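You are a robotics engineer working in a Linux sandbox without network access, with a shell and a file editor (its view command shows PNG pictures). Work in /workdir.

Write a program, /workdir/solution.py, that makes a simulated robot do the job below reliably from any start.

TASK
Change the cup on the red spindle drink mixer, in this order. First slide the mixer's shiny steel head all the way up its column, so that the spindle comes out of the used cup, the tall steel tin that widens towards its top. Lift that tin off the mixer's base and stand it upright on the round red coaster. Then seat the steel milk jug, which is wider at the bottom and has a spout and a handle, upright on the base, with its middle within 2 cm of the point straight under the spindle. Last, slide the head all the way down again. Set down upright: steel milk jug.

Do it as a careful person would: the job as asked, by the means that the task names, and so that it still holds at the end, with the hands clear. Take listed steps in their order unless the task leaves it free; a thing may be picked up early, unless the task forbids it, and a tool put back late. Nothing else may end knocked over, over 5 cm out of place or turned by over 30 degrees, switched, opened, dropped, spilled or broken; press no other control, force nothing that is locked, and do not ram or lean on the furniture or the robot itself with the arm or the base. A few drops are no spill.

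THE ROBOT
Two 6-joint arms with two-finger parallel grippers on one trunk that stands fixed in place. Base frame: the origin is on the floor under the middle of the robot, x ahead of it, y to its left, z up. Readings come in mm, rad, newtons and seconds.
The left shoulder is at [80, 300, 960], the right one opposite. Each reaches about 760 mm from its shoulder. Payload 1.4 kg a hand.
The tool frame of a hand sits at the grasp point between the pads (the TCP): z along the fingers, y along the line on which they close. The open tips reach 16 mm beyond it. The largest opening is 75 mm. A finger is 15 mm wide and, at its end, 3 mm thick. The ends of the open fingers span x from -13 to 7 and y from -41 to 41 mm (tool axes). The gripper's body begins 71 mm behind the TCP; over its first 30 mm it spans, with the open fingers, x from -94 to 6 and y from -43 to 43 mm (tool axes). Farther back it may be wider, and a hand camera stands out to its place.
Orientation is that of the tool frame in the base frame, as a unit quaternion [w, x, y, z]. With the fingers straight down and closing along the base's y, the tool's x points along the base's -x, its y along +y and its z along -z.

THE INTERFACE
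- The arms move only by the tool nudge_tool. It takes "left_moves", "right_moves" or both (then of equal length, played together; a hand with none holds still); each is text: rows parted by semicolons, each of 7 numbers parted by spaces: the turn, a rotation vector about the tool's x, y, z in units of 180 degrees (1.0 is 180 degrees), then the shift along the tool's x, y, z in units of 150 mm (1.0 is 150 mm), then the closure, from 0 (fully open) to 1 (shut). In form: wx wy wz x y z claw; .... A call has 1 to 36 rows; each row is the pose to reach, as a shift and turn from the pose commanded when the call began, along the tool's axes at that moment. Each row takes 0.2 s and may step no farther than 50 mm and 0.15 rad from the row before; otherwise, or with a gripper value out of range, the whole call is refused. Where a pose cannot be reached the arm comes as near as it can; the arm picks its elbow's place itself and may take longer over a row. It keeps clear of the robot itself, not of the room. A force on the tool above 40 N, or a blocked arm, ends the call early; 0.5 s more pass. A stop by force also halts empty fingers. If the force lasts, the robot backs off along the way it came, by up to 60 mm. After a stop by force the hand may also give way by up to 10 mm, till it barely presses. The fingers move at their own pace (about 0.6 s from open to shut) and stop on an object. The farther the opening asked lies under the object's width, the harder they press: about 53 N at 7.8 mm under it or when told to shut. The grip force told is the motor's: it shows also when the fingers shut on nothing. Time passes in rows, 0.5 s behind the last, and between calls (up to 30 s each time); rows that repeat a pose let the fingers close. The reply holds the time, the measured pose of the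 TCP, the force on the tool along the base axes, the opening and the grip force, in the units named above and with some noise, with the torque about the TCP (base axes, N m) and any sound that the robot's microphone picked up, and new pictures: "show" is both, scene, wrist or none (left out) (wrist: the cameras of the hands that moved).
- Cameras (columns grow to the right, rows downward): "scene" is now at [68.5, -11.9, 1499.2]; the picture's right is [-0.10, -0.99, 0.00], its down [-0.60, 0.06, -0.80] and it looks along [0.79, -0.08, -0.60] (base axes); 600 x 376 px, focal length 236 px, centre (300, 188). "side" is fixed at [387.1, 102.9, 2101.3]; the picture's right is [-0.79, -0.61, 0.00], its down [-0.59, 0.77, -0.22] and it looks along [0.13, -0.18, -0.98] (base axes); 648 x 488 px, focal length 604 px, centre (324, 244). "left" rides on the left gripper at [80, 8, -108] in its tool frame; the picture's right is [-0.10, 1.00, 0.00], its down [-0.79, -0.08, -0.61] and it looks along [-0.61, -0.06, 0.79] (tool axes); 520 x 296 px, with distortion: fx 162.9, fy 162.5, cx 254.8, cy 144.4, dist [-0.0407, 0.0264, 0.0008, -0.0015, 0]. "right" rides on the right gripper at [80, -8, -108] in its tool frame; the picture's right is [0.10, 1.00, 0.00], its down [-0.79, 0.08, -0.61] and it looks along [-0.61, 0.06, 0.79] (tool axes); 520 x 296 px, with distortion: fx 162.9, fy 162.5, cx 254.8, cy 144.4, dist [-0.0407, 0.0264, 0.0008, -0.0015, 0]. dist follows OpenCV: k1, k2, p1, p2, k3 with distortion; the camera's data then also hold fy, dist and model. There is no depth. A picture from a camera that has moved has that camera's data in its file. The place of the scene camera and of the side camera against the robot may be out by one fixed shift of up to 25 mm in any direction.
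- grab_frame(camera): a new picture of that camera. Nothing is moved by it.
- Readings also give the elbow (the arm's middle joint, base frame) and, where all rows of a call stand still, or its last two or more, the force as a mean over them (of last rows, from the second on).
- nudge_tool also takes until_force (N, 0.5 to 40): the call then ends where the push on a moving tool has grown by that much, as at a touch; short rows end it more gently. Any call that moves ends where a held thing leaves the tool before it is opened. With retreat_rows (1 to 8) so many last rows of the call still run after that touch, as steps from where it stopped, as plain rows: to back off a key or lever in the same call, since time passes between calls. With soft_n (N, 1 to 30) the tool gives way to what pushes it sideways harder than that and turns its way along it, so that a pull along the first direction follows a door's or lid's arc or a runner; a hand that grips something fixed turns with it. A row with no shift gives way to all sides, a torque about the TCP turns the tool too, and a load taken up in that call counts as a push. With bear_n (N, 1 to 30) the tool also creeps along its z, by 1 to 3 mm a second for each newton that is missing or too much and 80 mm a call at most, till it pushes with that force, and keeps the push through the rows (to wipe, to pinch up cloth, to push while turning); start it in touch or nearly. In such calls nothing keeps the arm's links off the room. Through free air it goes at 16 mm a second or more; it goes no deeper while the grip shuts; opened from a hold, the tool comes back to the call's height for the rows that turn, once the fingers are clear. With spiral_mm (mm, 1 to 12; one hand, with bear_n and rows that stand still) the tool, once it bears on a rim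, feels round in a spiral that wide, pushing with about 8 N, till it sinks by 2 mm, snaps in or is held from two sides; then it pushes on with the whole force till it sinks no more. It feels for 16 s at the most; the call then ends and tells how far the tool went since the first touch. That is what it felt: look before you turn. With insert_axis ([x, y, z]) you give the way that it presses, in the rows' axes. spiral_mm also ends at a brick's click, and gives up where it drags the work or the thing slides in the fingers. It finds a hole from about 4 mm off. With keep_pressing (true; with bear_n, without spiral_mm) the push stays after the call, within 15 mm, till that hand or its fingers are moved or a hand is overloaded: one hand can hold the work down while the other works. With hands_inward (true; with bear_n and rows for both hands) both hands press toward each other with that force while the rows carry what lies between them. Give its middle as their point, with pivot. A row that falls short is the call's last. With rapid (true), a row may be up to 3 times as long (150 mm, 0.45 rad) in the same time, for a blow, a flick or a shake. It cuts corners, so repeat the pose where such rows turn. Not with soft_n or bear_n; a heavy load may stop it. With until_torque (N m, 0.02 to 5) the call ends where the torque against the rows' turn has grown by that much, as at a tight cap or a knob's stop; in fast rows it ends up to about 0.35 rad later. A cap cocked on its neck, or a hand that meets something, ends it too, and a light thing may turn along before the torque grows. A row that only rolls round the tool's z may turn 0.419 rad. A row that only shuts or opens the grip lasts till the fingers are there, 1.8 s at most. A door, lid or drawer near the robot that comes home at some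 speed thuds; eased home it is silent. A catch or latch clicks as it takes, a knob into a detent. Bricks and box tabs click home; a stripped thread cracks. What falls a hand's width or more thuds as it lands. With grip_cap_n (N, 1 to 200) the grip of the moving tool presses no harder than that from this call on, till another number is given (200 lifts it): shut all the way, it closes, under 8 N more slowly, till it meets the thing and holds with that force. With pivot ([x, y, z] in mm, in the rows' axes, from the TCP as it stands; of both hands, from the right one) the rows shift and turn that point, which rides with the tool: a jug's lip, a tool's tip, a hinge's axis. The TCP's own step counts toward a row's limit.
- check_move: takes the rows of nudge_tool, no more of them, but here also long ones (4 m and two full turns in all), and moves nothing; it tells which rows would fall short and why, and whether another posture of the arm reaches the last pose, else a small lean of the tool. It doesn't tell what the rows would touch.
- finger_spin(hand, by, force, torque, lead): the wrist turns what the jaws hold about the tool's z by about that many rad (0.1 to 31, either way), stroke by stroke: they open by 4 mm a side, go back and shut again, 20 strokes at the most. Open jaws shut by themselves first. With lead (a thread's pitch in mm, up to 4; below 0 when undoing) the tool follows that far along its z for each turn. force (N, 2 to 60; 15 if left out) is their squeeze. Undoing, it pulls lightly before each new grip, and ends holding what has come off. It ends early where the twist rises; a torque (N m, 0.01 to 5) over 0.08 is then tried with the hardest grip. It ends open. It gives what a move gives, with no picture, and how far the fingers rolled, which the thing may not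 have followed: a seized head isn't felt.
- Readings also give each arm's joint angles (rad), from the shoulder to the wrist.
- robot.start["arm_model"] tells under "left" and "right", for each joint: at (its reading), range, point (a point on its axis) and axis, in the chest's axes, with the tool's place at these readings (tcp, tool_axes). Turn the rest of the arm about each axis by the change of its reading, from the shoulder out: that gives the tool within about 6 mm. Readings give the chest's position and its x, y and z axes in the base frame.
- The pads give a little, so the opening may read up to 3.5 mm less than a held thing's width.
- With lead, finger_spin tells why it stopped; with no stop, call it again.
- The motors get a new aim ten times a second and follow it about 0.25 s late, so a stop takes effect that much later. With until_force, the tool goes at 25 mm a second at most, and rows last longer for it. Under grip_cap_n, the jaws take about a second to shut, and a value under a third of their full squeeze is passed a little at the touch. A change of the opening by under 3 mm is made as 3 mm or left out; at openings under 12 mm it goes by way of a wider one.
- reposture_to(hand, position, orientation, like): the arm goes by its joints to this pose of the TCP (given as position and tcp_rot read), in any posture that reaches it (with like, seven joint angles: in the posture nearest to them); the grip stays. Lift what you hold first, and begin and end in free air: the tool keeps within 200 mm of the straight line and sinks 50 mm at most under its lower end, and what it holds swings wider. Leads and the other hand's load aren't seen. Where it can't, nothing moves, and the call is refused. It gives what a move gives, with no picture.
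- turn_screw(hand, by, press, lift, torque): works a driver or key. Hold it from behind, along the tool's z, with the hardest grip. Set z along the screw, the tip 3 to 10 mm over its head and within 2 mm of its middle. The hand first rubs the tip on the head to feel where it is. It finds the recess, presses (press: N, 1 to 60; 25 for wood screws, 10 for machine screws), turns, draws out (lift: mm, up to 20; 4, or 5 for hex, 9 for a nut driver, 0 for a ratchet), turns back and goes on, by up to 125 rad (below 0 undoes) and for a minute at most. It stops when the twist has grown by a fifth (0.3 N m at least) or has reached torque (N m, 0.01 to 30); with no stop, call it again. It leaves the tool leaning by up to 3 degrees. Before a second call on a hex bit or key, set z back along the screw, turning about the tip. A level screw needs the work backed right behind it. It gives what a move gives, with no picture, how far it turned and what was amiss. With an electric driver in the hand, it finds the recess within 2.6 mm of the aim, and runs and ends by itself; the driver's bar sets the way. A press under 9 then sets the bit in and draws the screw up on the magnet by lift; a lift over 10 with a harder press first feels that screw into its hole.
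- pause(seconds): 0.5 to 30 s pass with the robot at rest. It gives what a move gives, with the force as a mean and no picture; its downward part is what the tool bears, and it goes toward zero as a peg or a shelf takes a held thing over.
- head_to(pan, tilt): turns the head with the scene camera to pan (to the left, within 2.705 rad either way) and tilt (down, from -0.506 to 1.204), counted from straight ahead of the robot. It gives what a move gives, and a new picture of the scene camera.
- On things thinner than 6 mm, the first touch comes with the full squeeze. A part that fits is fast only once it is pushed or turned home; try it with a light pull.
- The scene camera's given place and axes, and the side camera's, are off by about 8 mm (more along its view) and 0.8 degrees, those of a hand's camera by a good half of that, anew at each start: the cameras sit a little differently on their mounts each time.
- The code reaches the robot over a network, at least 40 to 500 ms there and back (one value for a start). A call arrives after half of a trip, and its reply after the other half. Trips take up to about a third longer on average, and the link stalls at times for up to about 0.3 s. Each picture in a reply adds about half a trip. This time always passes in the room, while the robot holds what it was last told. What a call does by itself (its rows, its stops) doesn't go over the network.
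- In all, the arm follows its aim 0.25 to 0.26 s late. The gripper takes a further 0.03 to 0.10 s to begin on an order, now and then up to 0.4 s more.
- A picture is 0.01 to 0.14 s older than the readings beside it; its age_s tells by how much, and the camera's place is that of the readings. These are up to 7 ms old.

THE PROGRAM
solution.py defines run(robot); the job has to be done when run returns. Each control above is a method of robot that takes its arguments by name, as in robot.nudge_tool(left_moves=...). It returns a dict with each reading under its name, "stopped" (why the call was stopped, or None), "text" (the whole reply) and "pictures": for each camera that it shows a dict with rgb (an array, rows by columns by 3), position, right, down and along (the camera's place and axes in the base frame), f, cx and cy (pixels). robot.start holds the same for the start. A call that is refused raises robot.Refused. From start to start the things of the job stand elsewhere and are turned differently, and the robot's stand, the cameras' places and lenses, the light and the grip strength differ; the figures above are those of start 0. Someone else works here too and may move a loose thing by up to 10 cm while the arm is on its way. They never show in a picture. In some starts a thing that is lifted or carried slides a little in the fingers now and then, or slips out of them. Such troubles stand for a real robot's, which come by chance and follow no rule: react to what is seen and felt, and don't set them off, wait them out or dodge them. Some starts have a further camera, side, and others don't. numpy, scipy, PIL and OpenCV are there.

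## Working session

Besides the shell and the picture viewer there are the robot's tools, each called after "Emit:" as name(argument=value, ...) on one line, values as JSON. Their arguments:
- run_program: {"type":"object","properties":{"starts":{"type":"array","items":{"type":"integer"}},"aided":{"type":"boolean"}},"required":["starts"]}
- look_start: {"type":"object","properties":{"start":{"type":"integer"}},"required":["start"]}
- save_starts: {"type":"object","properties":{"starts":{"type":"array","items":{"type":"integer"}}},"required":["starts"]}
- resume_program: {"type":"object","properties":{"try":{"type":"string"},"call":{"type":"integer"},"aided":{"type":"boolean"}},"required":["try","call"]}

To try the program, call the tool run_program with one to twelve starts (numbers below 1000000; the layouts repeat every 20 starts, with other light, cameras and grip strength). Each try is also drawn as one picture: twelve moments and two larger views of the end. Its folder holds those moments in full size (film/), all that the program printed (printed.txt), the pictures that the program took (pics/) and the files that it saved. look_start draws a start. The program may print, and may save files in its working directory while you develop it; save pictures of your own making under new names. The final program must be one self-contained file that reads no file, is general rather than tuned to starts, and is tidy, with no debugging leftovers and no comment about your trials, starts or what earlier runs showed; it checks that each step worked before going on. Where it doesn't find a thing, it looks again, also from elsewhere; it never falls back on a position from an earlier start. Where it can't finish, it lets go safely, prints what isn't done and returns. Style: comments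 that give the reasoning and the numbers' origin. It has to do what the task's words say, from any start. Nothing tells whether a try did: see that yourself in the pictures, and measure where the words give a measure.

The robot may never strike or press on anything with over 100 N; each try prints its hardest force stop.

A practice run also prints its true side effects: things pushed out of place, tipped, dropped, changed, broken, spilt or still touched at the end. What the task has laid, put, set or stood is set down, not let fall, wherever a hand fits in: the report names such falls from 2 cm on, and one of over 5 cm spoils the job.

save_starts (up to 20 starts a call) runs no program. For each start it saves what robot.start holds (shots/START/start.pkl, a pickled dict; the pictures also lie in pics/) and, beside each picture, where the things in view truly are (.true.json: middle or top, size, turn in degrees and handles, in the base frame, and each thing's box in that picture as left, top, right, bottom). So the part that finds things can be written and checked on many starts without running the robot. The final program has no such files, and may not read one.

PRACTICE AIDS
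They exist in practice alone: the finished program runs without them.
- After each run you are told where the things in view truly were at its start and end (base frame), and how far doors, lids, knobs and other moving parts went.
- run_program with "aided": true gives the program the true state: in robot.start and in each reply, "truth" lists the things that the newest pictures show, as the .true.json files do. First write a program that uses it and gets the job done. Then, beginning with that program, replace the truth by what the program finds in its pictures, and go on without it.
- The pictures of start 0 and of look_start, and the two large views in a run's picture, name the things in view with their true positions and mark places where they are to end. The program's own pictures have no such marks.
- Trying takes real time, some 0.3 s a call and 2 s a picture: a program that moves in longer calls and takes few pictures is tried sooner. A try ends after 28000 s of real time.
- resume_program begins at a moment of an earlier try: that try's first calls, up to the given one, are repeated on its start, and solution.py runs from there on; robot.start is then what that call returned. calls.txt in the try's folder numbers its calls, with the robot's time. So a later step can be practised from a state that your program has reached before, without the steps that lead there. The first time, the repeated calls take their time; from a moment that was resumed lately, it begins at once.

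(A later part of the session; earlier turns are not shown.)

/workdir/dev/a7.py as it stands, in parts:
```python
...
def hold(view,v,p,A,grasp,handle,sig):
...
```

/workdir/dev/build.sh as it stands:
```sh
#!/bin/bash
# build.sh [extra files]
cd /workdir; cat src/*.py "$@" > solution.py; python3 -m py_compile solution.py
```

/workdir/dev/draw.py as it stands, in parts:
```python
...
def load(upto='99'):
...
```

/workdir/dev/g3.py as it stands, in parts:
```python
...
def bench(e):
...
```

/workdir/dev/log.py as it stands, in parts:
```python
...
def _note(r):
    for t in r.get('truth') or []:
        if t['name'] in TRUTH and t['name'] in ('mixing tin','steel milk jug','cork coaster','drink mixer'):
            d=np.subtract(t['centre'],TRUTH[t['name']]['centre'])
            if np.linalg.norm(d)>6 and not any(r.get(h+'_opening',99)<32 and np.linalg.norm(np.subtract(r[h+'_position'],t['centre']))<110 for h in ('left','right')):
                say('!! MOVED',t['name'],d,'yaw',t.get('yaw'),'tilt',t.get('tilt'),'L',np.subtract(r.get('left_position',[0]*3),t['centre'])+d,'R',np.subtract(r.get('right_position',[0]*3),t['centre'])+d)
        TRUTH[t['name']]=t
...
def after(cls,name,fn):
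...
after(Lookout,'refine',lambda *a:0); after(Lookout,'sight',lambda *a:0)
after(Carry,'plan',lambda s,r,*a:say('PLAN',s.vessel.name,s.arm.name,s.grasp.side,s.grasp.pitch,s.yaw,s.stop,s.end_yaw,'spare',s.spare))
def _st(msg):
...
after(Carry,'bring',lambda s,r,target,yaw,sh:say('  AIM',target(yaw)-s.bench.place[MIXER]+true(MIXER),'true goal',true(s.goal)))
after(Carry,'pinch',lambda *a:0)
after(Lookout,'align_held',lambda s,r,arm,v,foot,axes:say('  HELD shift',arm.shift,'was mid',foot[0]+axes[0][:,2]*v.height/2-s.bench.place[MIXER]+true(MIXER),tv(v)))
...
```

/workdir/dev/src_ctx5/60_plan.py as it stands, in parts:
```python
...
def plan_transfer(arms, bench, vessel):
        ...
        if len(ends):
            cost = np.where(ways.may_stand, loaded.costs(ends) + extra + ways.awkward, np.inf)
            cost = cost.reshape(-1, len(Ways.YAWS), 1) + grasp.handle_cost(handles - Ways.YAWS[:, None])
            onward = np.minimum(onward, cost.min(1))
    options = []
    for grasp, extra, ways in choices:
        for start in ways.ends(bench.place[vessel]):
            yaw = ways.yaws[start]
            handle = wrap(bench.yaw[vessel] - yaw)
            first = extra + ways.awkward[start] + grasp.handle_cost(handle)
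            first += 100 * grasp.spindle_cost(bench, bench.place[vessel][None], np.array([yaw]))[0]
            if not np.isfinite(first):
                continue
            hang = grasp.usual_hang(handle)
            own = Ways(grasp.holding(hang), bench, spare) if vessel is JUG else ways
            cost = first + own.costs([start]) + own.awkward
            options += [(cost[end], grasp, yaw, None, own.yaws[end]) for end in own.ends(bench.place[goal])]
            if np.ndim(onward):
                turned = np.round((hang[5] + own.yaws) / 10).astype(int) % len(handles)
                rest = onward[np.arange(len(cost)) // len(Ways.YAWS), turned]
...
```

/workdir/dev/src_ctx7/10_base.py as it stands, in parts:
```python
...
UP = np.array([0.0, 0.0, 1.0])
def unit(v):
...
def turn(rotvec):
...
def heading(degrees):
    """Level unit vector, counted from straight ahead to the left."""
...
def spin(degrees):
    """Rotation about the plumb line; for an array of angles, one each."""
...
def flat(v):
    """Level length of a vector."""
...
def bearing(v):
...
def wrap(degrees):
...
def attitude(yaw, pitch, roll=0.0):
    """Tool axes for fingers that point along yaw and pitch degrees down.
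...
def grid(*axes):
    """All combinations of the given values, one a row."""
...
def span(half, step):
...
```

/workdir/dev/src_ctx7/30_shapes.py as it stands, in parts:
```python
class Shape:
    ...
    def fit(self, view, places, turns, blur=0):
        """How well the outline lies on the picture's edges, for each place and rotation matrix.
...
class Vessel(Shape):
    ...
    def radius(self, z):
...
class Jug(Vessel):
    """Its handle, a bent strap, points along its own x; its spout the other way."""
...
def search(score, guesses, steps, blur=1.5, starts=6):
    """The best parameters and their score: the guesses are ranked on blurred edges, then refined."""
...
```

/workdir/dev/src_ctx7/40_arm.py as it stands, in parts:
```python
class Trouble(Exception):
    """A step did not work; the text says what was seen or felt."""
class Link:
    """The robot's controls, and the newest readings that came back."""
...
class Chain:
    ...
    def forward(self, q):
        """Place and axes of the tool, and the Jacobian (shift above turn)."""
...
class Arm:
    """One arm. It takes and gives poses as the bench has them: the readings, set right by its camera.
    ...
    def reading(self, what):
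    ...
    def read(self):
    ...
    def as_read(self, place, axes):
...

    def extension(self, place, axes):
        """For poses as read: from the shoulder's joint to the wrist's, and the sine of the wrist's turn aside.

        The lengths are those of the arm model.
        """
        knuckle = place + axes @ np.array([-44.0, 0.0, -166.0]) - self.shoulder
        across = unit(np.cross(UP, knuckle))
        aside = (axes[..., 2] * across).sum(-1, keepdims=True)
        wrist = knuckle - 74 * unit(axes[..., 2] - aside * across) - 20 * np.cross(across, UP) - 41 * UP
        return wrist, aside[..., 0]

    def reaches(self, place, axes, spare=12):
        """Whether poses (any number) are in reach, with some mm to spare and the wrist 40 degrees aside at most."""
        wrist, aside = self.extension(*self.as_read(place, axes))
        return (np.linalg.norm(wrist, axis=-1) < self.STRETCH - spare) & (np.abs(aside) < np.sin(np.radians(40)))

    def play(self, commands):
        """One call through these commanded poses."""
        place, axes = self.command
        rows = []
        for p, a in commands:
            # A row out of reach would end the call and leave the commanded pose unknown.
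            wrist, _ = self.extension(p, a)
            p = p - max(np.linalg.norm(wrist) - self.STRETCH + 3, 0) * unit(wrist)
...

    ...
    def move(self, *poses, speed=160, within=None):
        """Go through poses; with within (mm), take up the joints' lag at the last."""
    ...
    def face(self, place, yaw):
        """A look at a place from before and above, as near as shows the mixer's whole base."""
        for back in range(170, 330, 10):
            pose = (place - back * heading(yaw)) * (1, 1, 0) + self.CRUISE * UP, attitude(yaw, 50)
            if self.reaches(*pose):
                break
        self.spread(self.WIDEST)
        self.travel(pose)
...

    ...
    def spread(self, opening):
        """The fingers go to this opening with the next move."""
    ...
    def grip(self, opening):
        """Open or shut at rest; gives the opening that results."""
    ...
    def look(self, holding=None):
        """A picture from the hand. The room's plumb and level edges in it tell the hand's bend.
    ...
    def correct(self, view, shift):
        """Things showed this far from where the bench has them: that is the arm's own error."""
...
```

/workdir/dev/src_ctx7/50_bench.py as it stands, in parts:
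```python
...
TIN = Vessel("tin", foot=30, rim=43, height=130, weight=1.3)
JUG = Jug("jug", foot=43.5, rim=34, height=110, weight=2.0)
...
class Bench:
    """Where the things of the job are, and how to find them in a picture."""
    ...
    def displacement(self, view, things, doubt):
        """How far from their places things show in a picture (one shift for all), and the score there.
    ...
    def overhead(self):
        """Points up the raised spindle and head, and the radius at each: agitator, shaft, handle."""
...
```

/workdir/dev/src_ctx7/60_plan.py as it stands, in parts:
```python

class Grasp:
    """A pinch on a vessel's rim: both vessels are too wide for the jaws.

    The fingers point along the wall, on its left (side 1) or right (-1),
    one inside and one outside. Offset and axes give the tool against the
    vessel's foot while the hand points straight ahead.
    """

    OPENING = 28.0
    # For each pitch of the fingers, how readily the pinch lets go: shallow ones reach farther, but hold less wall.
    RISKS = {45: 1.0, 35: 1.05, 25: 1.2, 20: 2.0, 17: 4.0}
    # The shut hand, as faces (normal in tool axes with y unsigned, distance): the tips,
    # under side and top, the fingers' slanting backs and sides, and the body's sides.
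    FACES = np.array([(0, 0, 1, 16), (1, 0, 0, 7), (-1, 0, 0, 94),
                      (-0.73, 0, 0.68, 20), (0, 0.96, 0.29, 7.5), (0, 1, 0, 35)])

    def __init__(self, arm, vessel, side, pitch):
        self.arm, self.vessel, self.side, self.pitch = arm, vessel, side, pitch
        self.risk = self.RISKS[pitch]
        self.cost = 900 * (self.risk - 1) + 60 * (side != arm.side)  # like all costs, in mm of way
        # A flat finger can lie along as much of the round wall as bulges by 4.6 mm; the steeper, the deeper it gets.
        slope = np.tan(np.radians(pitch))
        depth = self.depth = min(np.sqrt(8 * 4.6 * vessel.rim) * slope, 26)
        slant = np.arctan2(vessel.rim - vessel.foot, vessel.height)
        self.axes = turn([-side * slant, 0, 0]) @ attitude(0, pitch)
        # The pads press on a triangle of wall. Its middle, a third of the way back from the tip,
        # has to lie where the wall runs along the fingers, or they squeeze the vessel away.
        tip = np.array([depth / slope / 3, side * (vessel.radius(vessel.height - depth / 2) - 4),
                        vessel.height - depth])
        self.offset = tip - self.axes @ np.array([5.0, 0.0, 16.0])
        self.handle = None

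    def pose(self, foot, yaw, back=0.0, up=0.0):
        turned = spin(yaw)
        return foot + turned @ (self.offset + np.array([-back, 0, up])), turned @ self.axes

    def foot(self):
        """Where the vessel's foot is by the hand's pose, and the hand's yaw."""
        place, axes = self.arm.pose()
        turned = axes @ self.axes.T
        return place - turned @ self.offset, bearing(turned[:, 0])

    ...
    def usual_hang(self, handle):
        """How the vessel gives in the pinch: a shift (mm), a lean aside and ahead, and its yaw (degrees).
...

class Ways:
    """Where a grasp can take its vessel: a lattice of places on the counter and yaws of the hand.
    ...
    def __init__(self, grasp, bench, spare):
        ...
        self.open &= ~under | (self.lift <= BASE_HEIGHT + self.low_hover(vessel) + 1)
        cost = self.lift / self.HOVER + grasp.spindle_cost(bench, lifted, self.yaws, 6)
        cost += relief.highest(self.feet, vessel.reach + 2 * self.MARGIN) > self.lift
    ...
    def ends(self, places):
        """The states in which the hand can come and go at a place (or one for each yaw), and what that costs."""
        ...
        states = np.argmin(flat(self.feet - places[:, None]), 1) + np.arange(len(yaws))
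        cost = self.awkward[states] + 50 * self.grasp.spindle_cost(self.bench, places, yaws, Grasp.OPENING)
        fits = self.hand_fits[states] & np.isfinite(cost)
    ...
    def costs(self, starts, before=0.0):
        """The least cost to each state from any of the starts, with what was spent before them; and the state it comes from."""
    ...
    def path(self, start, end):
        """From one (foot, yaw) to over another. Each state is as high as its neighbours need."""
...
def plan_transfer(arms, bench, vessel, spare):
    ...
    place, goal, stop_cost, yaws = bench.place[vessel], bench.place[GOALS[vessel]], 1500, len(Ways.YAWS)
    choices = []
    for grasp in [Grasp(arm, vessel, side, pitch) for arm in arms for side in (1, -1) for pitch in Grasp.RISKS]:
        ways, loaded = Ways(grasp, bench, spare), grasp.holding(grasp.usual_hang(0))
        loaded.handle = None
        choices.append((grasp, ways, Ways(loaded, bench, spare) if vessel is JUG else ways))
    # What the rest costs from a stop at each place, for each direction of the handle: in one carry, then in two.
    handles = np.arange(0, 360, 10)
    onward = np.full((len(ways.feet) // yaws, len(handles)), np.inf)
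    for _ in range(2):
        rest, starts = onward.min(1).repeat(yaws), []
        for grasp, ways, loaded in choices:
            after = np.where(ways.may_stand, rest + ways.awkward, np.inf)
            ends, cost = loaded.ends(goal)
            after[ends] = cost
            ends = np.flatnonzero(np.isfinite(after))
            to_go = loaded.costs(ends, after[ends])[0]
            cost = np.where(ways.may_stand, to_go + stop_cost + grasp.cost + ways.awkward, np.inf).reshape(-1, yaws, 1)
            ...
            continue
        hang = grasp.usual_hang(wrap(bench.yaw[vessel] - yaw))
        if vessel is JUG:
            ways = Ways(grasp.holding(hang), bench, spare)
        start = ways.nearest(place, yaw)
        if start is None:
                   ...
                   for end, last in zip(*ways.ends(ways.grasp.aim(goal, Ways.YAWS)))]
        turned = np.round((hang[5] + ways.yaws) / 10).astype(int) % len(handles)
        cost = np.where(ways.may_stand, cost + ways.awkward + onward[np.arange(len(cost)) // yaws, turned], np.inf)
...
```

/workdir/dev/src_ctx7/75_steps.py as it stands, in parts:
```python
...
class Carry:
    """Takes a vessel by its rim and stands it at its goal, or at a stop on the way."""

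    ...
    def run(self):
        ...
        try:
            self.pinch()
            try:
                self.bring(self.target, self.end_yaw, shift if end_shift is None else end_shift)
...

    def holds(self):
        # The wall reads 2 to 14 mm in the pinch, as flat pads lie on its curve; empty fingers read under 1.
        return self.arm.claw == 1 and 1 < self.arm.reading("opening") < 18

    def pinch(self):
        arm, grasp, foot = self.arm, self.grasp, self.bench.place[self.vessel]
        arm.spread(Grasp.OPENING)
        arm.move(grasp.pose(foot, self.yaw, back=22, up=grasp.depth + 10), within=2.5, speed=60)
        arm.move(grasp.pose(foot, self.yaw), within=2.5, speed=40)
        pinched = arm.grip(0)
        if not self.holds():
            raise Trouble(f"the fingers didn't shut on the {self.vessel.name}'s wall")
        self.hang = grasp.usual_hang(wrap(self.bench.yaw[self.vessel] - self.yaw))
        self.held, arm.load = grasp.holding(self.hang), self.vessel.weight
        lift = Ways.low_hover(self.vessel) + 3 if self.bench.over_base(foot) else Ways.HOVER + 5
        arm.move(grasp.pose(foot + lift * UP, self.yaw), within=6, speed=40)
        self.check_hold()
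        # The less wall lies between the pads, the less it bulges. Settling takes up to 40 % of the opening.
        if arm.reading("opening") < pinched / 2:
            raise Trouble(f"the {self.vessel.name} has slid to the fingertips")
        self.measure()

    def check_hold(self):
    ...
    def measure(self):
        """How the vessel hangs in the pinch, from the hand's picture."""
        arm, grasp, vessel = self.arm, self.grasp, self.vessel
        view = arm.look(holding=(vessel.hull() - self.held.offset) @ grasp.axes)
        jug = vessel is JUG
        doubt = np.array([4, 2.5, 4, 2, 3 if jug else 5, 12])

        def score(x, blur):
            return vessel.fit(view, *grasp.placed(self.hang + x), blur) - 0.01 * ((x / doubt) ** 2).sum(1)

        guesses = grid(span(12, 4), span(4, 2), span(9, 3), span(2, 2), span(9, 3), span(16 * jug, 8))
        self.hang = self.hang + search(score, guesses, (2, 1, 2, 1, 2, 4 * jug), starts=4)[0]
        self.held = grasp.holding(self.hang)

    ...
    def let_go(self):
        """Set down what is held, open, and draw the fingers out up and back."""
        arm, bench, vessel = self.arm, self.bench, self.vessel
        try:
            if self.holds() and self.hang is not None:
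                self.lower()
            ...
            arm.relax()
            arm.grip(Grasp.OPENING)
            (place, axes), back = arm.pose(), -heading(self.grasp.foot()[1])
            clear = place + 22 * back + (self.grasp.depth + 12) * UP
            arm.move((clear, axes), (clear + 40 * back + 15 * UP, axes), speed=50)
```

```bash
cd /workdir; python3 - <<'E'
import pickle,numpy as np
np.set_printoptions(precision=1,suppress=True,linewidth=200)
def show(run,a,b):
    L=pickle.load(open(f'runs/{run}/log.pkl','rb')); print(run)
    for i in range(a-1,b):
        r=L[i]; j=[t for t in r.get('truth',[]) if 'jug' in t['name']]
        print(i+1,r['time_s'],r['control'],r.get('right_position'),'cmd',r.get('command',[None])[0],'F',r.get('right_contact_force'),r['right_opening'],r['right_gripper_force'],j and (j[0]['centre'],j[0]['tilt'],j[0]['yaw']))
    return L
show('021_start87',35,42); L=show('021_start87',59,62); show('021_start87',79,82)
print(L[60]['text'][-700:])
E
python3 dev/f2.py 019_start87; cat dev/f2.py | head -30
```

```text
021_start87
35 63.6 nudge_tool [598.9, 110.0, 1036.7] cmd [ 600.5  108.2 1027.6] F [-7.4, -5.8, -2.5] 74.9 0.1 ([616.0, 100.0, 955.0], 0, 12.0)
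36 64.6 nudge_tool [601.4, 110.7, 1025.1] cmd [ 603.1  108.8 1017.4] F [-3.9, -3.0, -1.8] 74.9 0.0 ([616.0, 100.0, 955.0], 0, 12.0)
37 66.2 nudge_tool [601.7, 110.8, 1025.2] cmd [ 603.1  108.8 1017.4] F [-5.1, -4.0, -0.4] 69.5 58.4 ([615.0, 101.0, 955.0], 0, 12.0)
38 68.5 nudge_tool [602.7, 110.0, 1047.6] cmd [ 606.1  110.7 1066.5] F [-7.3, -6.8, -5.1] 69.5 58.9 ([615.0, 100.0, 975.0], 0, 13.0)
39 68.5 grab [602.7, 110.0, 1047.6] cmd None F [-7.3, -6.8, -5.1] 69.5 58.9 ([615.0, 100.0, 975.0], 0, 13.0)
40 75.1 nudge_tool [614.1, 106.6, 1032.2] cmd [ 615.3  109.9 1045.9] F [0.9, 0.3, -1.7] 69.5 58.4 ([626.0, 92.0, 960.0], 0, 6.0)
41 76.2 nudge_tool [610.1, 109.1, 1030.8] cmd [ 611.6  112.7 1045.1] F [2.8, 0.6, -0.3] 69.5 58.5 ([622.0, 94.0, 958.0], 1, 6.0)
42 77.2 nudge_tool [610.1, 109.2, 1030.3] cmd [ 612.3  113.5 1045.7] F [-8.3, -8.8, -5.1] 69.5 58.8 ([622.0, 94.0, 958.0], 0, 5.0)
021_start87
59 102.2 nudge_tool [608.1, 105.2, 1019.4] cmd [ 609.6  104.9 1010.9] F [-6.9, -5.4, -2.3] 74.9 0.1 ([626.0, 98.0, 955.0], 0, 8.0)
60 103.8 nudge_tool [608.4, 105.5, 1019.6] cmd [ 609.6  104.9 1010.9] F [-4.6, -3.5, 0.0] 70.9 59.2 ([626.0, 99.0, 955.0], 0, 8.0)
61 106.5 nudge_tool [611.3, 108.1, 1067.6] cmd [ 611.3  108.1 1067.6] F [1.6, 0.3, 0.1] 0.0 45.4 ([622.0, 97.0, 955.0], 0, 10.0)
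62 107.5 nudge_tool [611.3, 108.2, 1067.5] cmd [ 611.3  108.1 1067.6] F [0.8, -0.2, -0.4] 0.0 44.8 ([622.0, 97.0, 955.0], 0, 10.0)
021_start87
79 141.0 nudge_tool [602.0, 103.2, 1033.3] cmd [ 604.9  103.8 1070.6] F [-2.8, -1.5, -4.6] 70.6 59.0 ([622.0, 97.0, 962.0], 1, 10.0)
80 142.2 nudge_tool [603.5, 104.1, 1042.8] cmd [ 604.5  103.3 1086.6] F [1.8, 2.8, -3.7] 70.6 58.9 ([624.0, 98.0, 971.0], 1, 10.0)
81 143.3 nudge_tool [602.2, 102.8, 1057.0] cmd [ 602.3  101.8 1093.3] F [5.6, 4.2, -1.7] 70.6 58.8 ([624.0, 98.0, 985.0], 1, 10.0)
82 144.3 nudge_tool [601.1, 101.7, 1046.8] cmd [ 601.2  101.2 1085.8] F [0.0, -0.1, -3.3] 70.6 59.4 ([622.0, 96.0, 975.0], 0, 10.0)
ft_joint angles: [-0.311, -0.342, 0.0, 1.644, 1.236, 1.599, 0.03]
left_elbow: [-5.1, 279.1, 1208.9]
right_position: [611.3, 108.1, 1067.6]
right_tcp_rot: [0.617, -0.041, 0.781, 0.085]
right_contact_force: [1.6, 0.3, 0.1]
right_ft_torque: [0.0, 0.0, -0.02]
right_opening: 0.0
right_gripper_force: 45.4
right_joint angles: [0.75, 0.932, 0.0, 0.682, 0.22, 2.117, 0.225]
right_elbow: [228.9, -141.9, 1118.1]
right joints allow a turn about the tool's z of: [1.745, -2.269]
chest position: [-0.1, 0.0, 960.1]
chest axes: [[1.0, 0.0, 0.0], [0.0, 1.0, 0.0], [0.0, 0.0, 1.0]]
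head pan, tilt: [0.0, 0.681]
stopped in row 8 (right hand): the held thing left the tool; the commanded pose is now the measured one
import pickle,sys,glob,numpy as np
np.set_printoptions(precision=0,suppress=True,linewidth=200)
for d in sorted(glob.glob(f'runs/{sys.argv[1]}_start*')):
    L=pickle.load(open(d+'/log.pkl','rb'))
    for h in ('left','right'):
        held=lambda r: r[h+'_opening']<14 and r[h+'_position'][2]<1215
        for k in range(1,len(L)-1):
            a,b=L[k-1],L[k]
            if held(a) and held(b) and ((b.get('stopped') and b['control']!='grab' and h in b['stopped']) or abs(a[h+'_opening']-b[h+'_opening'])>1.0 or b[h+'_gripper_force']<30):
                out=[]
                for r in (a,b):
                    j=[t for t in r.get('truth') or [] if t['name'] in('steel milk jug','mixing tin')]
                    j=sorted(j,key=lambda t:np.linalg.norm(np.subtract(t['centre'],r[h+'_position'])))[:1]
                    out.append('%.1f %s op %.1f F %.0f %s'%(r['time_s'],np.array(r[h+'_position']),r[h+'_opening'],r[h+'_gripper_force'],j and '%s %s t%d y%d'%(j[0]['name'][-3:],np.array(j[0]['centre']),j[0]['tilt'],j[0]['yaw'])))
                print(d[-2:],k,h[0],' -> '.join(out),'STOP' if b.get('stopped') else '')
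```

```bash
cd /workdir; cat > solution.py <<'E'
import numpy as np
from scipy.spatial.transform import Rotation
def run(robot):
    r=robot.start
    w,*xyz=r['right_tcp_rot']; R=Rotation.from_quat([*xyz,w]).as_matrix()
    d=R.T@np.array([0,0,4.0])/150
    for k in range(16):
        r=robot.nudge_tool(right_moves="0 0 0 %f %f %f 1"%tuple(d))
        j=[t for t in r['truth'] if 'jug' in t['name']]
        print(r['time_s'],r['right_position'],r['right_opening'],r['right_gripper_force'],r['stopped'],j and (j[0]['centre'],j[0]['tilt'],j[0]['yaw']))
        if k==0: robot.grab_frame(camera='right')
E
```

```text
(no output)
```

Emit:
resume_program(try="021_start87", call=60, aided=true)

```text
start 87: the program ran to its end; ended at 117 s after 17 calls; force stops 0; side effects: milk pitcher is still touched; picture: runs/022_start87/film.png
truly, at the start (base frame, mm): mixer head middle [684.0, -190.0, 1215.0], slid to -0.0 (shut 0.0, open 120.0); mixing tin middle [670.0, -190.0, 985.0], turned 0.0 degrees; cork coaster middle [596.0, 265.0, 902.0], turned 166.0 degrees; steel milk jug middle [615.0, 88.0, 955.0], turned 0.0 degrees; drink mixer base top [670.0, -190.0, 920.0], turned -90.0 degrees; mixer spindle middle [670.0, -190.0, 1038.0], turned to 0.0 degrees (shut 0.0, open 360.0); mixer speed knob middle [760.0, -245.0, 933.0], turned to 0.0 degrees (shut 0.0, open 120.0); drink mixer middle [705.0, -190.0, 1116.0], turned -90.0 degrees; rocks glass middle [780.0, 210.0, 943.0], turned 0.0 degrees; garnish drawer middle [692.0, 24.0, 751.0], slid to 0.0 (shut 0.0, open 400.0); rocks glass middle [800.0, 430.0, 943.0], turned 0.0 degrees
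truly, at the end (base frame, mm): mixer head middle [684.0, -190.0, 1215.0], slid to -0.0 (shut 0.0, open 120.0); mixing tin middle [670.0, -190.0, 985.0], turned 0.0 degrees; cork coaster middle [596.0, 265.0, 902.0], turned 166.0 degrees; steel milk jug middle [611.0, 89.0, 968.0], turned 11.0 degrees; drink mixer base top [670.0, -190.0, 920.0], turned -90.0 degrees; lime half middle [795.0, 75.0, 926.0], turned 0.0 degrees; lime half middle [795.0, 0.0, 926.0], turned 0.0 degrees; rocks glass middle [780.0, 210.0, 943.0], turned 0.0 degrees; garnish board middle [820.0, 40.0, 906.0], turned 3.0 degrees; lemon half middle [853.0, 75.0, 926.0], turned 0.0 degrees; lime half middle [853.0, 0.0, 926.0], turned 0.0 degrees; mixer spindle middle [670.0, -190.0, 1038.0], turned to 0.0 degrees (shut 0.0, open 360.0); garnish drawer middle [692.0, 24.0, 751.0], slid to 0.0 (shut 0.0, open 400.0); drink mixer middle [705.0, -190.0, 1116.0], turned -90.0 degrees; mixer speed knob middle [760.0, -245.0, 933.0], turned to 0.0 degrees (shut 0.0, open 120.0); press ram middle [927.0, 280.0, 1167.0], slid to -0.0 (shut 0.0, open 75.0)
truly, parts that move: mixer head slides from 0 (shut) to 120 (open) mm: -0 at the start, -0 to -0 on the way, -0 at the end; mixer spindle turns from 0 (shut) to 360 (open) degrees: 0 at the start, 0 to 0 on the way, 0 at the end; mixer speed knob turns from 0 (shut) to 120 (open) degrees: 0 at the start, 0 to 0 on the way, 0 at the end; garnish drawer slides from 0 (shut) to 400 (open) mm: 0 at the start, 0 to 0 on the way, 0 at the end; press ram slides from 0 (shut) to 75 (open) mm: -0 at the start, -0 to -0 on the way, -0 at the end
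104.6 [608.9, 105.8, 1019.8] 70.9 58.9 None ([626.0, 99.0, 955.0], 0, 8.0)
105.7 [609.5, 105.8, 1020.9] 70.9 59.0 None ([626.0, 99.0, 955.0], 1, 8.0)
106.5 [608.3, 105.8, 1020.9] 70.9 59.2 None ([625.0, 98.0, 956.0], 1, 8.0)
107.3 [607.3, 104.3, 1021.1] 70.9 58.8 None ([623.0, 96.0, 956.0], 2, 8.0)
108.1 [606.9, 103.7, 1021.4] 70.9 58.7 None ([622.0, 95.0, 956.0], 3, 8.0)
108.9 [607.2, 104.3, 1030.0] 71.6 0.0 None ([620.0, 96.0, 955.0], 0, 10.0)
109.7 [606.5, 104.1, 1030.1] 68.4 58.8 None ([618.0, 95.0, 955.0], 1, 11.0)
110.5 [606.4, 103.5, 1030.7] 68.4 58.4 None ([617.0, 95.0, 955.0], 1, 11.0)
111.3 [607.0, 104.0, 1033.8] 68.4 59.0 None ([617.0, 95.0, 958.0], 1, 11.0)
112.1 [606.4, 103.7, 1038.8] 68.4 58.5 None ([617.0, 94.0, 963.0], 1, 11.0)
113.0 [606.4, 104.1, 1041.9] 68.4 58.6 None ([617.0, 94.0, 966.0], 1, 11.0)
113.8 [607.8, 104.0, 1044.9] 68.4 59.0 None ([616.0, 94.0, 968.0], 1, 11.0)
114.6 [606.6, 103.6, 1048.3] 68.4 58.1 None ([614.0, 92.0, 971.0], 2, 11.0)
115.4 [607.7, 104.6, 1047.4] 68.4 58.3 None ([611.0, 89.0, 968.0], 2, 11.0)
116.2 [607.4, 104.2, 1047.5] 68.4 58.2 None ([611.0, 89.0, 968.0], 2, 11.0)
117.0 [607.4, 104.2, 1047.4] 68.4 58.4 None ([611.0, 89.0, 968.0], 2, 11.0)
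```

```bash
cd /workdir; cat dev/g3.py | head -40; dev/build.sh; cat > dev/q4.py <<'E'
import sys,pickle,glob; sys.path.insert(0,'/workdir')
from solution import *
np.set_printoptions(precision=2,suppress=True,linewidth=200)
st=pickle.load(open(sorted(glob.glob('shots/*/start.pkl'))[0],'rb'))
class R: start=st
arm=Arm(Link(R),'right'); c=arm.chain
print(c.low,c.high); print(c.points,c.rest)
rng=np.random.default_rng(0); out=[]
for _ in range(300):
    q=np.array([rng.uniform(-.5,1),rng.uniform(-.4,1.1),rng.uniform(.3,1.8),rng.uniform(-1,1.5),rng.uniform(1,2.1),rng.uniform(-1,1)])
    p,a,_=c.forward(q); w,aside=arm.extension(p,a)
    d=np.linalg.norm(w); out_=unit((p+a@np.array([-44,0,-166.])-arm.shoulder)*(1,1,0))
    if w@out_<30: continue
    pitch=np.arctan2(-a[2,2],a[:,2]@out_); elev=np.arctan2(w[2],flat(w))
    out.append((q[3]-(pitch+elev-np.arccos(min(d/516,1))),d,q[2]))
out=np.array(out); print(np.percentile(out[:,0],[0,5,50,95,100])); print(np.polyfit(out[:,1],out[:,0],1))
E
python3 dev/q4.py
```

```text
from draw import *
g=load('60'); globals().update({k:v for k,v in g.items() if not k.startswith('__')})
def mk(e):
    v=View.__new__(View); v.__dict__.update(e['v']); v._fields={}; return v
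TH={t.name:t for t in (TIN,JUG,MIXER,HEAD,COASTER)}
def bench(e):
    b=Bench(); b.place={TH[k]:p for k,p in e['place'].items()}; b.yaw={TH[k]:p for k,p in e['yaw'].items()}; return b
if __name__=='__main__':
  for f in sorted(glob.glob('/workdir/runs/016_*/ev.pkl')):
    for e in pickle.load(open(f,'rb')):
        if e['kind']=='disp' and e['things']==['coaster']:
            r=bench(e).displacement(mk(e),[COASTER],e['doubt']); print(f[-14:-7],e['r'][0],'%.2f'%e['r'][1],'->',r[0]-e['r'][0],'%.2f'%r[1])
[-2.58 -1.54  0.03 -1.54  0.03 -2.06] [3.02 2.06 3.05 1.54 3.11 2.06]
[[  60.1 -300.1  918.9]
 [  80.1 -300.   959.8]
 [ 199.4 -299.4 1195.3]
 [ 441.1 -298.1 1123.5]
 [ 480.8 -298.  1049.6]
 [ 441.4 -298.4 1014.2]] [ 0.01  0.47  1.63  1.04  1.58 -0.01]
[-2.83 -0.26 -0.25 -0.24  3.39]
[ 0.   -0.33]
```

```bash
cd /workdir; python3 - <<'E'
import re
def sub(f,a,b):
    s=open(f).read(); assert s.count(a)==1,(f,a,s.count(a)); open(f,'w').write(s.replace(a,b))
f='src/40_arm.py'
s=open(f).read()
a=s.index('    def extension(self'); b=s.index('    def play(self')
s=s[:a]+'''    def extension(self, place, axes):
        """For poses as read: from the shoulder's joint to the wrist's, and the wrist's turn aside and down (degrees).

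        The lengths and the forearm's crank of 14 degrees are those of the arm model.
        """
        knuckle = place + axes @ np.array([-44.0, 0.0, -166.0]) - self.shoulder
        across = unit(np.cross(UP, knuckle))
        aside = (axes[..., 2] * across).sum(-1, keepdims=True)
        link = unit(axes[..., 2] - aside * across)
        wrist = knuckle - 74 * link - 20 * np.cross(across, UP) - 41 * UP
        down = np.arctan2((np.cross(wrist, link) * across).sum(-1), (wrist * link).sum(-1))
        down -= np.arccos(np.minimum(np.linalg.norm(wrist, axis=-1) / self.STRETCH, 1))
        return wrist, np.degrees(np.arcsin(aside[..., 0])), np.degrees(down) - 14

    def reaches(self, place, axes, spare=12):
        """Whether poses (any number) are in reach, with some mm to spare and the wrist clear of its ends."""
        wrist, aside, down = self.extension(*self.as_read(place, axes))
        return (np.linalg.norm(wrist, axis=-1) < self.STRETCH - spare) & (np.abs(aside) < 40) & (down < 78)

'''+s[b:]
open(f,'w').write(s)
sub(f,"wrist, _ = self.extension(p, a)","wrist = self.extension(p, a)[0]")
sub(f,'''        for back in range(170, 330, 10):
            pose = (place - back * heading(yaw)) * (1, 1, 0) + self.CRUISE * UP, attitude(yaw, 50)
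            if self.reaches(*pose):
                break
''','''        # Where the wrist can't turn so far aside, the look is taken more along the arm.
        for back, yaw in grid(range(170, 330, 10), np.linspace(yaw, bearing(place - self.shoulder), 5)):
            pose = (place - back * heading(yaw)) * (1, 1, 0) + self.CRUISE * UP, attitude(yaw, 50)
            if self.reaches(*pose):
                break
''')

f='src/60_plan.py'
s=open(f).read()
a=s.index('class Grasp:'); b=s.index('class Ways:')
s=s[:a]+'''class Grasp:
    """A hold on a vessel. Offset and axes give the tool against its foot while the hand points straight ahead.

    Each kind tells the jaws' OPENING on the way to it, the least and most
    that they read while it HOLDS, and the RISKS of its pitches: how readily
    each lets go. Its entry and exit are ways back and up from the hold.
    """

    # The shut hand, as faces (normal in tool axes with y unsigned, distance): the tips,
    # under side and top, the fingers' slanting backs and sides, and the body's sides.
    FACES = np.array([(0, 0, 1, 16), (1, 0, 0, 7), (-1, 0, 0, 94),
                      (-0.73, 0, 0.68, 20), (0, 0.96, 0.29, 7.5), (0, 1, 0, 35)])

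    def __init__(self, arm, vessel, pitch):
        self.arm, self.vessel, self.pitch = arm, vessel, pitch
        self.risk = self.RISKS[pitch]
        self.cost = 900 * (self.risk - 1)  # like all costs, in mm of way
        self.axes = attitude(0, pitch)
        self.handle = None

    def pose(self, foot, yaw, back=0.0, up=0.0):
        turned = spin(yaw)
        return foot + turned @ (self.offset + np.array([-back, 0, up])), turned @ self.axes

    def foot(self):
        """Where the vessel's foot is by the hand's pose, and the hand's yaw."""
        place, axes = self.arm.pose()
        turned = axes @ self.axes.T
        return place - turned @ self.offset, bearing(turned[:, 0])

    def handle_cost(self, handle):
        """For the vessel's handle at an angle from the hand's yaw."""
        return np.zeros(np.shape(handle))

    def hanging(self, hangs):
        """The foot's shift and the vessel's axes for each hang: a shift, a lean aside and ahead, and a yaw."""
        lean = turn(np.radians(hangs[:, 3:] * (1, 1, 0)))
        return self.offset + hangs[:, :3] - lean @ self.offset, lean @ spin(hangs[:, 5])

    def placed(self, hangs):
        """For each hang: the vessel's foot and axes on the bench, by the hand's pose."""
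        shift, axes = self.hanging(hangs)
        place, tool = self.arm.pose()
        turned = tool @ self.axes.T
        return place + (shift - self.offset) @ turned.T, turned @ axes

    def holding(self, hang):
        """This grasp as it is with the vessel hanging so; its height then goes by the foot's low edge."""
        (shift,), (axes,) = self.hanging(hang[None])
        held = copy.copy(self)
        held.offset = self.offset - shift + self.vessel.foot * flat(axes[:, 2]) * UP
        held.handle = hang[5] if self.vessel is JUG else None
        return held

    def aim(self, goal, yaw):
        """Where the foot is to stand: the jug's two middles go to either side of the spindle."""
        return goal - (0 * heading(yaw) if self.handle is None else Jug.MIDDLE / 2 * heading(yaw + self.handle))

    def parts(self, back=0.0, up=0.0):
        """The hand's low parts as balls against the vessel's foot: its camera, stalk and fingers."""
        balls = [((80, 8 * self.arm.side, -108), 26), ((40, 0, -120), 26)]
        for y in (-self.HOLDS[0] / 2, self.HOLDS[0] / 2):
            balls += [((-15, y, -55), 30), ((-5, y, 0), 15)]
        return [(self.offset + np.array([-back, 0, up]) + self.axes @ c - r * UP, r) for c, r in balls]

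    def spindle_cost(self, bench, feet, yaws, opening):
        """Grows as the hand nears the raised spindle. The faces overstate the fingers by about 5 mm,
        and the soft arm gives way to a brush of 12 more."""
        place, axes = self.pose(feet, yaws)
        points, radii = bench.overhead()
        near = flat(place - points[0]) < 200
        local = (points - place[near, None]) @ axes[near]
        local[..., 1] = np.abs(local[..., 1]) - opening / 2
        outside = (local @ self.FACES[:, :3].T - self.FACES[:, 3]).max(-1)
        between = np.minimum(-local[..., 1], local[..., 2] + 65)  # the room between the fingers ends at the body
        gap = np.full(len(feet), np.inf)
        gap[near] = (np.maximum(outside, between) - radii).min(-1)
        return np.where(gap > -17, np.maximum(6 - gap, 0) ** 2 / 10, np.inf)


class Pinch(Grasp):
    """On the tin's rim, since the tin is too wide for the jaws where the hand can get at it.

    The fingers point along the wall, on its left (side 1) or right (-1), one inside and one outside.
    """

    OPENING = 28.0
    HOLDS = 1, 18  # flat pads on the round wall read 2 to 14 mm; empty, under 1
    RISKS = {45: 1.0, 35: 1.05, 25: 1.2, 20: 2.0, 17: 4.0}  # shallow ones reach farther, but hold less wall
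    SETTLES = 4, 2.5, 4, 2, 5, 0  # the spread of its hang

    def __init__(self, arm, side, pitch):
        super().__init__(arm, TIN, pitch)
        self.cost += 60 * (side != arm.side)
        # A flat finger can lie along as much of the round wall as bulges by 4.6 mm; the steeper, the deeper it gets.
        slope = np.tan(np.radians(pitch))
        depth = min(np.sqrt(8 * 4.6 * TIN.rim) * slope, 26)
        self.axes = turn([-side * np.arctan2(TIN.rim - TIN.foot, TIN.height), 0, 0]) @ self.axes
        # The pads press on a triangle of wall. Its middle, a third of the way back from the tip,
        # has to lie where the wall runs along the fingers, or they squeeze the tin away.
        tip = np.array([depth / slope / 3, side * (TIN.radius(TIN.height - depth / 2) - 4), TIN.height - depth])
        self.offset = tip - self.axes @ np.array([5.0, 0.0, 16.0])
        self.entry, self.exit = (22, depth + 10), (22, depth + 12)


class Clasp(Grasp):
    """Round the jug's neck, which is 4 mm narrower than the open jaws. It hangs upright so."""

    OPENING = Arm.WIDEST
    HOLDS = 62, 74
    RISKS = {20: 1.0, 30: 1.05, 12: 1.1}
    SETTLES = 4, 1.5, 4, 1.5, 2, 8
    DEPTH = 19.0

    def __init__(self, arm, pitch):
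        super().__init__(arm, JUG, pitch)
        # The pads' lower edge, 7 mm under the TCP, crosses the jug's widest line 20 mm behind the tips.
        self.offset = np.array([2.0, 0, JUG.height - self.DEPTH + 7])
        # The fingers come along themselves, as a brush then only nudges the jug between them;
        # they leave upwards, where it is narrower.
        self.entry, self.exit = 42 * self.axes[::2, 2] * (1, -1), (4, self.DEPTH + 8)

    def handle_cost(self, handle):
        """The handle has to point along the fingers, either way, or it meets their tips."""
        apart = np.abs(wrap(2 * np.asarray(handle, float)) / 2)
        return np.where(apart <= 42, apart ** 2 / 10 + 500 * (apart > 35), np.inf)


def grasps(arm, vessel):
    if vessel is JUG:
        return [Clasp(arm, pitch) for pitch in Clasp.RISKS]
    return [Pinch(arm, side, pitch) for side in (1, -1) for pitch in Pinch.RISKS]


'''+s[b:]
open(f,'w').write(s)
sub(f,"grasp.spindle_cost(bench, lifted, self.yaws, 6)","grasp.spindle_cost(bench, lifted, self.yaws, np.mean(grasp.HOLDS))")
sub(f,"places, yaws, Grasp.OPENING)","places, yaws, self.grasp.OPENING)")
sub(f,'''    choices = []
    for grasp in [Grasp(arm, vessel, side, pitch) for arm in arms for side in (1, -1) for pitch in Grasp.RISKS]:
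        ways, loaded = Ways(grasp, bench, spare), grasp.holding(grasp.usual_hang(0))
        loaded.handle = None
        choices.append((grasp, ways, Ways(loaded, bench, spare) if vessel is JUG else ways))
''','''    choices = [(grasp, Ways(grasp, bench, spare)) for arm in arms for grasp in grasps(arm, vessel)]
''')
sub(f,"np.full((len(ways.feet) // yaws, len(handles)), np.inf)","np.full((len(choices[0][1].feet) // yaws, len(handles)), np.inf)")
sub(f,"for grasp, ways, loaded in choices:","for grasp, ways in choices:")
sub(f,"loaded.ends(goal)","ways.ends(goal)")
sub(f,"loaded.costs(ends","ways.costs(ends")
sub(f,'''        hang = grasp.usual_hang(wrap(bench.yaw[vessel] - yaw))
        if vessel is JUG:
            ways = Ways(grasp.holding(hang), bench, spare)
''','''        handle = wrap(bench.yaw[vessel] - yaw)
        if vessel is JUG:
            ways = Ways(grasp.holding(np.r_[np.zeros(5), handle]), bench, spare)
''')
sub(f,"np.round((hang[5] + ways.yaws) / 10)","np.round((handle + ways.yaws) / 10)")

f='src/75_steps.py'
sub(f,"Takes a vessel by its rim and stands it","Takes a vessel and stands it")
sub(f,"            self.pinch()\n","            self.take()\n")
s=open(f).read()
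a=s.index('    def holds(self)'); b=s.index('        lift = Ways.low_hover')
s=s[:a]+'''    def holds(self):
        least, most = self.grasp.HOLDS
        return self.arm.claw == 1 and least < self.arm.reading("opening") < most

    def take(self):
        arm, grasp, foot = self.arm, self.grasp, self.bench.place[self.vessel]
        arm.spread(grasp.OPENING)
        arm.move(grasp.pose(foot, self.yaw, *grasp.entry), within=2.5, speed=60)
        if self.vessel is JUG:
            # There are just 2 mm to spare on each side. From here the picture is sure across, not in range.
            view = arm.look()
            shift, score = self.bench.displacement(view, [JUG], (2, 4, 3))
            if score > Bench.FAINT:
                arm.correct(view, shift)
            arm.move(grasp.pose(foot, self.yaw, *grasp.entry), within=2, speed=60)
        arm.move(grasp.pose(foot, self.yaw), within=2.5, speed=40)
        gripped = arm.grip(0)
        if not self.holds():
            raise Trouble(f"the fingers didn't shut on the {self.vessel.name}")
        self.hang = np.r_[np.zeros(5), wrap(self.bench.yaw[self.vessel] - self.yaw)]
        self.held, arm.load = grasp.holding(self.hang), self.vessel.weight
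'''+s[b:]
open(f,'w').write(s)
sub(f,'''        # The less wall lies between the pads, the less it bulges. Settling takes up to 40 % of the opening.
        if arm.reading("opening") < pinched / 2:''','''        # The less wall lies in a pinch, the less it bulges. Settling takes up to 40 % of the opening.
        if arm.reading("opening") < gripped / 2:''')
sub(f,"How the vessel hangs in the pinch,","How the vessel hangs in the grasp,")
sub(f,'''        jug = vessel is JUG
        doubt = np.array([4, 2.5, 4, 2, 3 if jug else 5, 12])

        def score(x, blur):
            return vessel.fit(view, *grasp.placed(self.hang + x), blur) - 0.01 * ((x / doubt) ** 2).sum(1)

        guesses = grid(span(12, 4), span(4, 2), span(9, 3), span(2, 2), span(9, 3), span(16 * jug, 8))
        self.hang = self.hang + search(score, guesses, (2, 1, 2, 1, 2, 4 * jug), starts=4)[0]
''','''        doubt = np.array(grasp.SETTLES)

        def score(x, blur):  # x counts in spreads
            return vessel.fit(view, *grasp.placed(self.hang + x * doubt), blur) - 0.01 * (x ** 2).sum(1)

        guesses = grid(*[span(reach * bool(d), step) for d, reach, step in
                         zip(doubt, (3, 1.6, 2.2, 1, 1.8, 2), (1, 0.8, 0.75, 1, 0.6, 1))])
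        self.hang = self.hang + doubt * search(score, guesses, 0.45 * (doubt > 0), starts=4)[0]
''')
sub(f,'''            arm.grip(Grasp.OPENING)
            (place, axes), back = arm.pose(), -heading(self.grasp.foot()[1])
            clear = place + 22 * back + (self.grasp.depth + 12) * UP
            arm.move((clear, axes), (clear + 40 * back + 15 * UP, axes), speed=50)''','''            arm.grip(grasp.OPENING)
            (place, axes), back = arm.pose(), -heading(grasp.foot()[1])
            clear = place + grasp.exit[0] * back + grasp.exit[1] * UP
            arm.move((clear, axes), (clear + (62 - grasp.exit[0]) * back + 15 * UP, axes), speed=50)''')
sub(f,'''        arm, bench, vessel = self.arm, self.bench, self.vessel
        try:
            if self.holds() and''','''        arm, bench, grasp, vessel = self.arm, self.bench, self.grasp, self.vessel
        try:
            if self.holds() and''')
f='dev/log.py'
sub(f,"s.grasp.side,s.grasp.pitch","int(np.sign(round(s.grasp.offset[1]))),s.grasp.pitch")
sub(f,"after(Carry,'pinch'","after(Carry,'take'")
sub(f,"r.get(h+'_opening',99)<32 and","(r.get(h+'_opening',99)<32 or r.get(h+'_gripper_force',0)>20) and")
E
dev/build.sh; cat dev/t2.py; cat dev/t3.py
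```

```text
from draw import *
import json,time
g=load('60'); globals().update({k:v for k,v in g.items() if not k.startswith('__')})
for n in map(int,sys.argv[1:]) if sys.argv[1:] else range(20):
    S=pickle.load(open(f'shots/{n}/start.pkl','rb'))
    T={}
    for f in glob.glob(f'shots/{n}/pics/*.true.json'):
        J=json.load(open(f)); J=J if isinstance(J,list) else J.get('things',J)
        for t in J: T[t['name']]=t
    class R: start=S
    link=Link(R); arms=Arm(link,'left'),Arm(link,'right')
    b=Bench(); ft=lambda n:np.r_[T[n]['centre'][:2],T[n]['foot_top_z'][0]]
    b.place={MIXER:ft('mixing tin'),TIN:ft('mixing tin'),JUG:ft('steel milk jug')-[16,0,0],COASTER:ft('cork coaster')+[0,0,5]}; b.edge=b.place[MIXER][0]-200
    out=f"{n} M{b.place[MIXER][:2]} J{b.place[JUG][:2]} C{b.place[COASTER][:2]}"
    for v,goal in ((TIN,COASTER),(JUG,MIXER)):
        for k in range(3):
            t=time.time()
            try: gr,yaw,pl,y2=plan_transfer(arms,b,v,6)
            except Trouble as e: out+=f' | {e}'; b.place[v]=b.place[goal]; break
            hang=gr.usual_hang(b.yaw[v]-yaw); w=Ways(gr.holding(hang),b,6)
            end=pl if pl is not None else b.place[goal]
            P=np.array([p for p,_ in w.path((b.place[v],yaw),(end,y2))])
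            out+=f" | {v.name} {gr.arm.name[0]}{gr.side:+d} p{gr.pitch} {yaw:.0f}>{y2:.0f} {'' if pl is None else pl[:2]} n{len(P)} h{P[:,2].max()-900:.0f} {time.time()-t:.0f}s"
            b.place[v]=end; b.yaw[v]=hang[5]+y2
            if pl is None: break
    print(out,flush=True)
from draw import *
g=load('60'); globals().update({k:v for k,v in g.items() if not k.startswith('__')})
S=pickle.load(open(f'shots/0/start.pkl','rb'))
class R: start=S
link=Link(R); arms=Arm(link,'left'),Arm(link,'right')
b=Bench(); M=np.array([670,-240,920.]); b.place={MIXER:M,TIN:np.array([527,252,905.]),COASTER:np.array([527,252,905.])}; b.edge=480
for off,yaw in (((4,-2),-70),((6,-3),-57),((4,3),-40),((-20,-5),-40),((-5,18),-30),((5,-15),-30),((0,0),170),((10,10),20)):
    b.place[JUG]=M+[*off,0]; b.yaw[JUG]=yaw
    try: gr,y1,pl,y2=plan_transfer(arms,b,JUG,6); print(off,yaw,gr.arm.name,gr.side,gr.pitch,y1,pl,y2,flush=True)
    except Trouble as e: print(off,yaw,e)
```

```bash
cd /workdir; sed -i 's/hang=gr.usual_hang(b.yaw\[v\]-yaw)/hang=np.r_[np.zeros(5),b.yaw[v]-yaw]/; s/{gr.side:+d}/{int(np.sign(round(gr.offset[1]))):+d}/' dev/t2.py; sed -i 's/gr.side,//' dev/t3.py; head -20 dev/draw.py; (python3 dev/t3.py > /tmp/t3.txt 2>&1 &) ; python3 dev/t2.py 2>&1 | cut -c1-250; cat /tmp/t3.txt
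```

```text
import sys,glob,pickle
sys.path.insert(0,'/workdir/dev')
from cam import row,col,save,pose
def load(upto='99'):
    g={}
    exec(compile(''.join(open(f).read() for f in sorted(glob.glob('/workdir/src/*.py')) if f.split('/')[-1][:2]<=upto),'sol','exec'),g); return g
import numpy as np, cv2
np.set_printoptions(precision=1,suppress=True,linewidth=200)
def dots(v,Ps,sc=3,pad=15,flip=None,box=None):
    if not isinstance(Ps,list): Ps=[Ps]
    uv=np.concatenate([v.project(P.reshape(-1,3)) for P in Ps]); H,W=v.rgb.shape[:2]
    l,t=np.clip(uv.min(0)-pad,0,[W-20,H-20]).astype(int); r,b=np.clip(uv.max(0)+pad,[l+20,t+20],[W,H]).astype(int)
    if box: l,t,r,b=box
    im=cv2.resize(v.rgb[t:b,l:r],None,fx=sc,fy=sc,interpolation=cv2.INTER_CUBIC)
    im=(255*(im/255.)**0.75).astype(np.uint8)
    for P,c in zip(Ps,[(0,255,0),(0,255,255),(255,0,255),(255,255,0),(0,0,255)]*3):
        for u in (v.project(P.reshape(-1,3))+0.5-[l,t])*sc-0.5: cv2.circle(im,tuple(np.round(u*16).astype(int)),16,c,-1,cv2.LINE_AA,4)
    if flip is None: flip=v.dist.any()
    return im[::-1,::-1].copy() if flip else im
0 M[ 670. -140.] J[518.  72.] C[617. 191.] | tin r-1 p25 20>20 [520. -80.] n11 h40 4s | tin l+1 p25 -30>-10  n22 h61 4s | jug r+0 p20 20>10  n15 h40 3s
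1 M[ 670. -190.] J[515.  51.] C[673. 238.] | tin r-1 p25 10>20 [535. -85.] n10 h40 5s | tin l+1 p25 -20>-10  n25 h61 3s | jug r+0 p20 20>10  n17 h40 3s
2 M[ 620. -190.] J[535.  13.] C[493. 143.] | tin r-1 p35 10>40  n28 h130 4s | jug r+0 p20 20>10  n15 h40 3s
3 M[ 670. -240.] J[578.  44.] C[535. 252.] | tin r-1 p25 10>20 [ 520. -120.] n11 h40 4s | tin l+1 p35 -40>-10  n26 h130 4s | jug r+0 p20 20>10  n20 h40 3s
4 M[ 670. -190.] J[515.  86.] C[549. 314.] | tin r-1 p25 10>20 [625. -25.] n13 h40 5s | tin l-1 p25 -20>0  n24 h59 3s | jug r+0 p20 20>10  n19 h40 3s
5 M[ 670. -190.] J[587. 101.] C[541. 278.] | tin r-1 p25 10>20 [535. -85.] n10 h40 4s | tin l+1 p35 -40>0  n25 h130 4s | jug r+0 p20 20>10  n20 h40 3s
6 M[ 670. -190.] J[548.  10.] C[558. 318.] | tin r-1 p25 10>40 [520. 125.] n28 h130 4s | tin l+1 p45 -20>0  n14 h25 4s | jug r+0 p20 20>10  n14 h40 3s
7 M[ 670. -190.] J[599.  88.] C[596. 265.] | tin r-1 p25 10>20 [535. -85.] n10 h40 4s | tin l+1 p35 -40>-10  n24 h130 4s | jug r+0 p20 20>10  n20 h40 2s
8 M[ 670. -140.] J[604.  46.] C[625. 294.] | tin r-1 p25 20>30 [520. -50.] n11 h40 4s | tin l+1 p45 -30>0  n24 h85 4s | jug r+0 p20 20>10  n13 h40 3s
9 M[ 670. -240.] J[561. -35.] C[664. 266.] | tin r-1 p25 10>40 [520. 105.] n29 h130 4s | tin l+1 p35 -20>0  n12 h25 4s | jug r+0 p20 10>0  n15 h40 3s
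10 M[ 670. -290.] J[ 585. -137.] C[578. 238.] | tin r-1 p35 0>30 [535.  -5.] n27 h130 4s | tin l+1 p45 -30>-10  n17 h25 4s | jug r+0 p20 10>0  n11 h40 4s
11 M[ 720. -240.] J[554. -65.] C[708. 167.] | tin r-1 p25 0>20 [570.  45.] n21 h130 3s | tin l+1 p25 -30>-10  n10 h25 3s | jug r+0 p20 10>0  n13 h40 2s
12 M[ 620. -190.] J[531. -28.] C[472. 216.] | tin r-1 p25 10>50  n35 h130 4s | jug r+0 p20 20>10  n12 h40 3s
13 M[ 670. -290.] J[625. -43.] C[535. 203.] | tin r-1 p20 0>30  n35 h40 4s | jug r+0 p20 10>0  n17 h40 4s
14 M[ 720. -190.] J[568.  67.] C[607. 223.] | tin r-1 p25 0>20 [570. -70.] n11 h40 4s | tin l+1 p25 -30>-10  n21 h130 3s | jug r+0 p20 20>10  n18 h40 2s
15 M[ 670. -190.] J[599.  71.] C[550. 237.] | tin r-1 p25 10>20 [535. -85.] n10 h40 4s | tin l+1 p35 -40>-10  n22 h130 3s | jug r+0 p20 20>10  n18 h40 3s
16 M[ 720. -240.] J[603.  11.] C[588. 240.] | tin r-1 p25 0>20 [ 570. -120.] n11 h40 3s | tin l+1 p25 -40>-10  n25 h130 3s | jug r+0 p20 20>10  n18 h40 2s
17 M[ 620. -190.] J[585. -30.] C[518. 156.] | tin r-1 p25 10>40  n28 h40 4s | jug r+0 p20 20>10  n12 h40 3s
18 M[ 720. -240.] J[608. -14.] C[681. 168.] | tin r-1 p25 0>40 [570. 105.] n27 h130 3s | tin l+1 p35 -20>0  n8 h25 3s | jug r+0 p20 10>0  n16 h40 2s
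19 M[ 670. -190.] J[606.  95.] C[522. 323.] | tin r-1 p25 10>30 [520. -55.] n12 h40 4s | tin l+1 p45 -30>0  n26 h40 4s | jug r+0 p20 20>10  n20 h40 2s
(4, -2) -70 right 30 -30.0 None -10.0
(6, -3) -57 right 30 -30.0 None -10.0
(4, 3) -40 right 20 -10.0 None -10.0
(-20, -5) -40 right 20 -20.0 None 0.0
(-5, 18) -30 right 20 -10.0 None 0.0
(5, -15) -30 right 20 -10.0 None 0.0
(0, 0) 170 right 20 0.0 None 0.0
(10, 10) 20 right 20 10.0 None 10.0
```

```bash
cd /workdir; dev/build.sh dev/log.py
```

```text
(no output)
```

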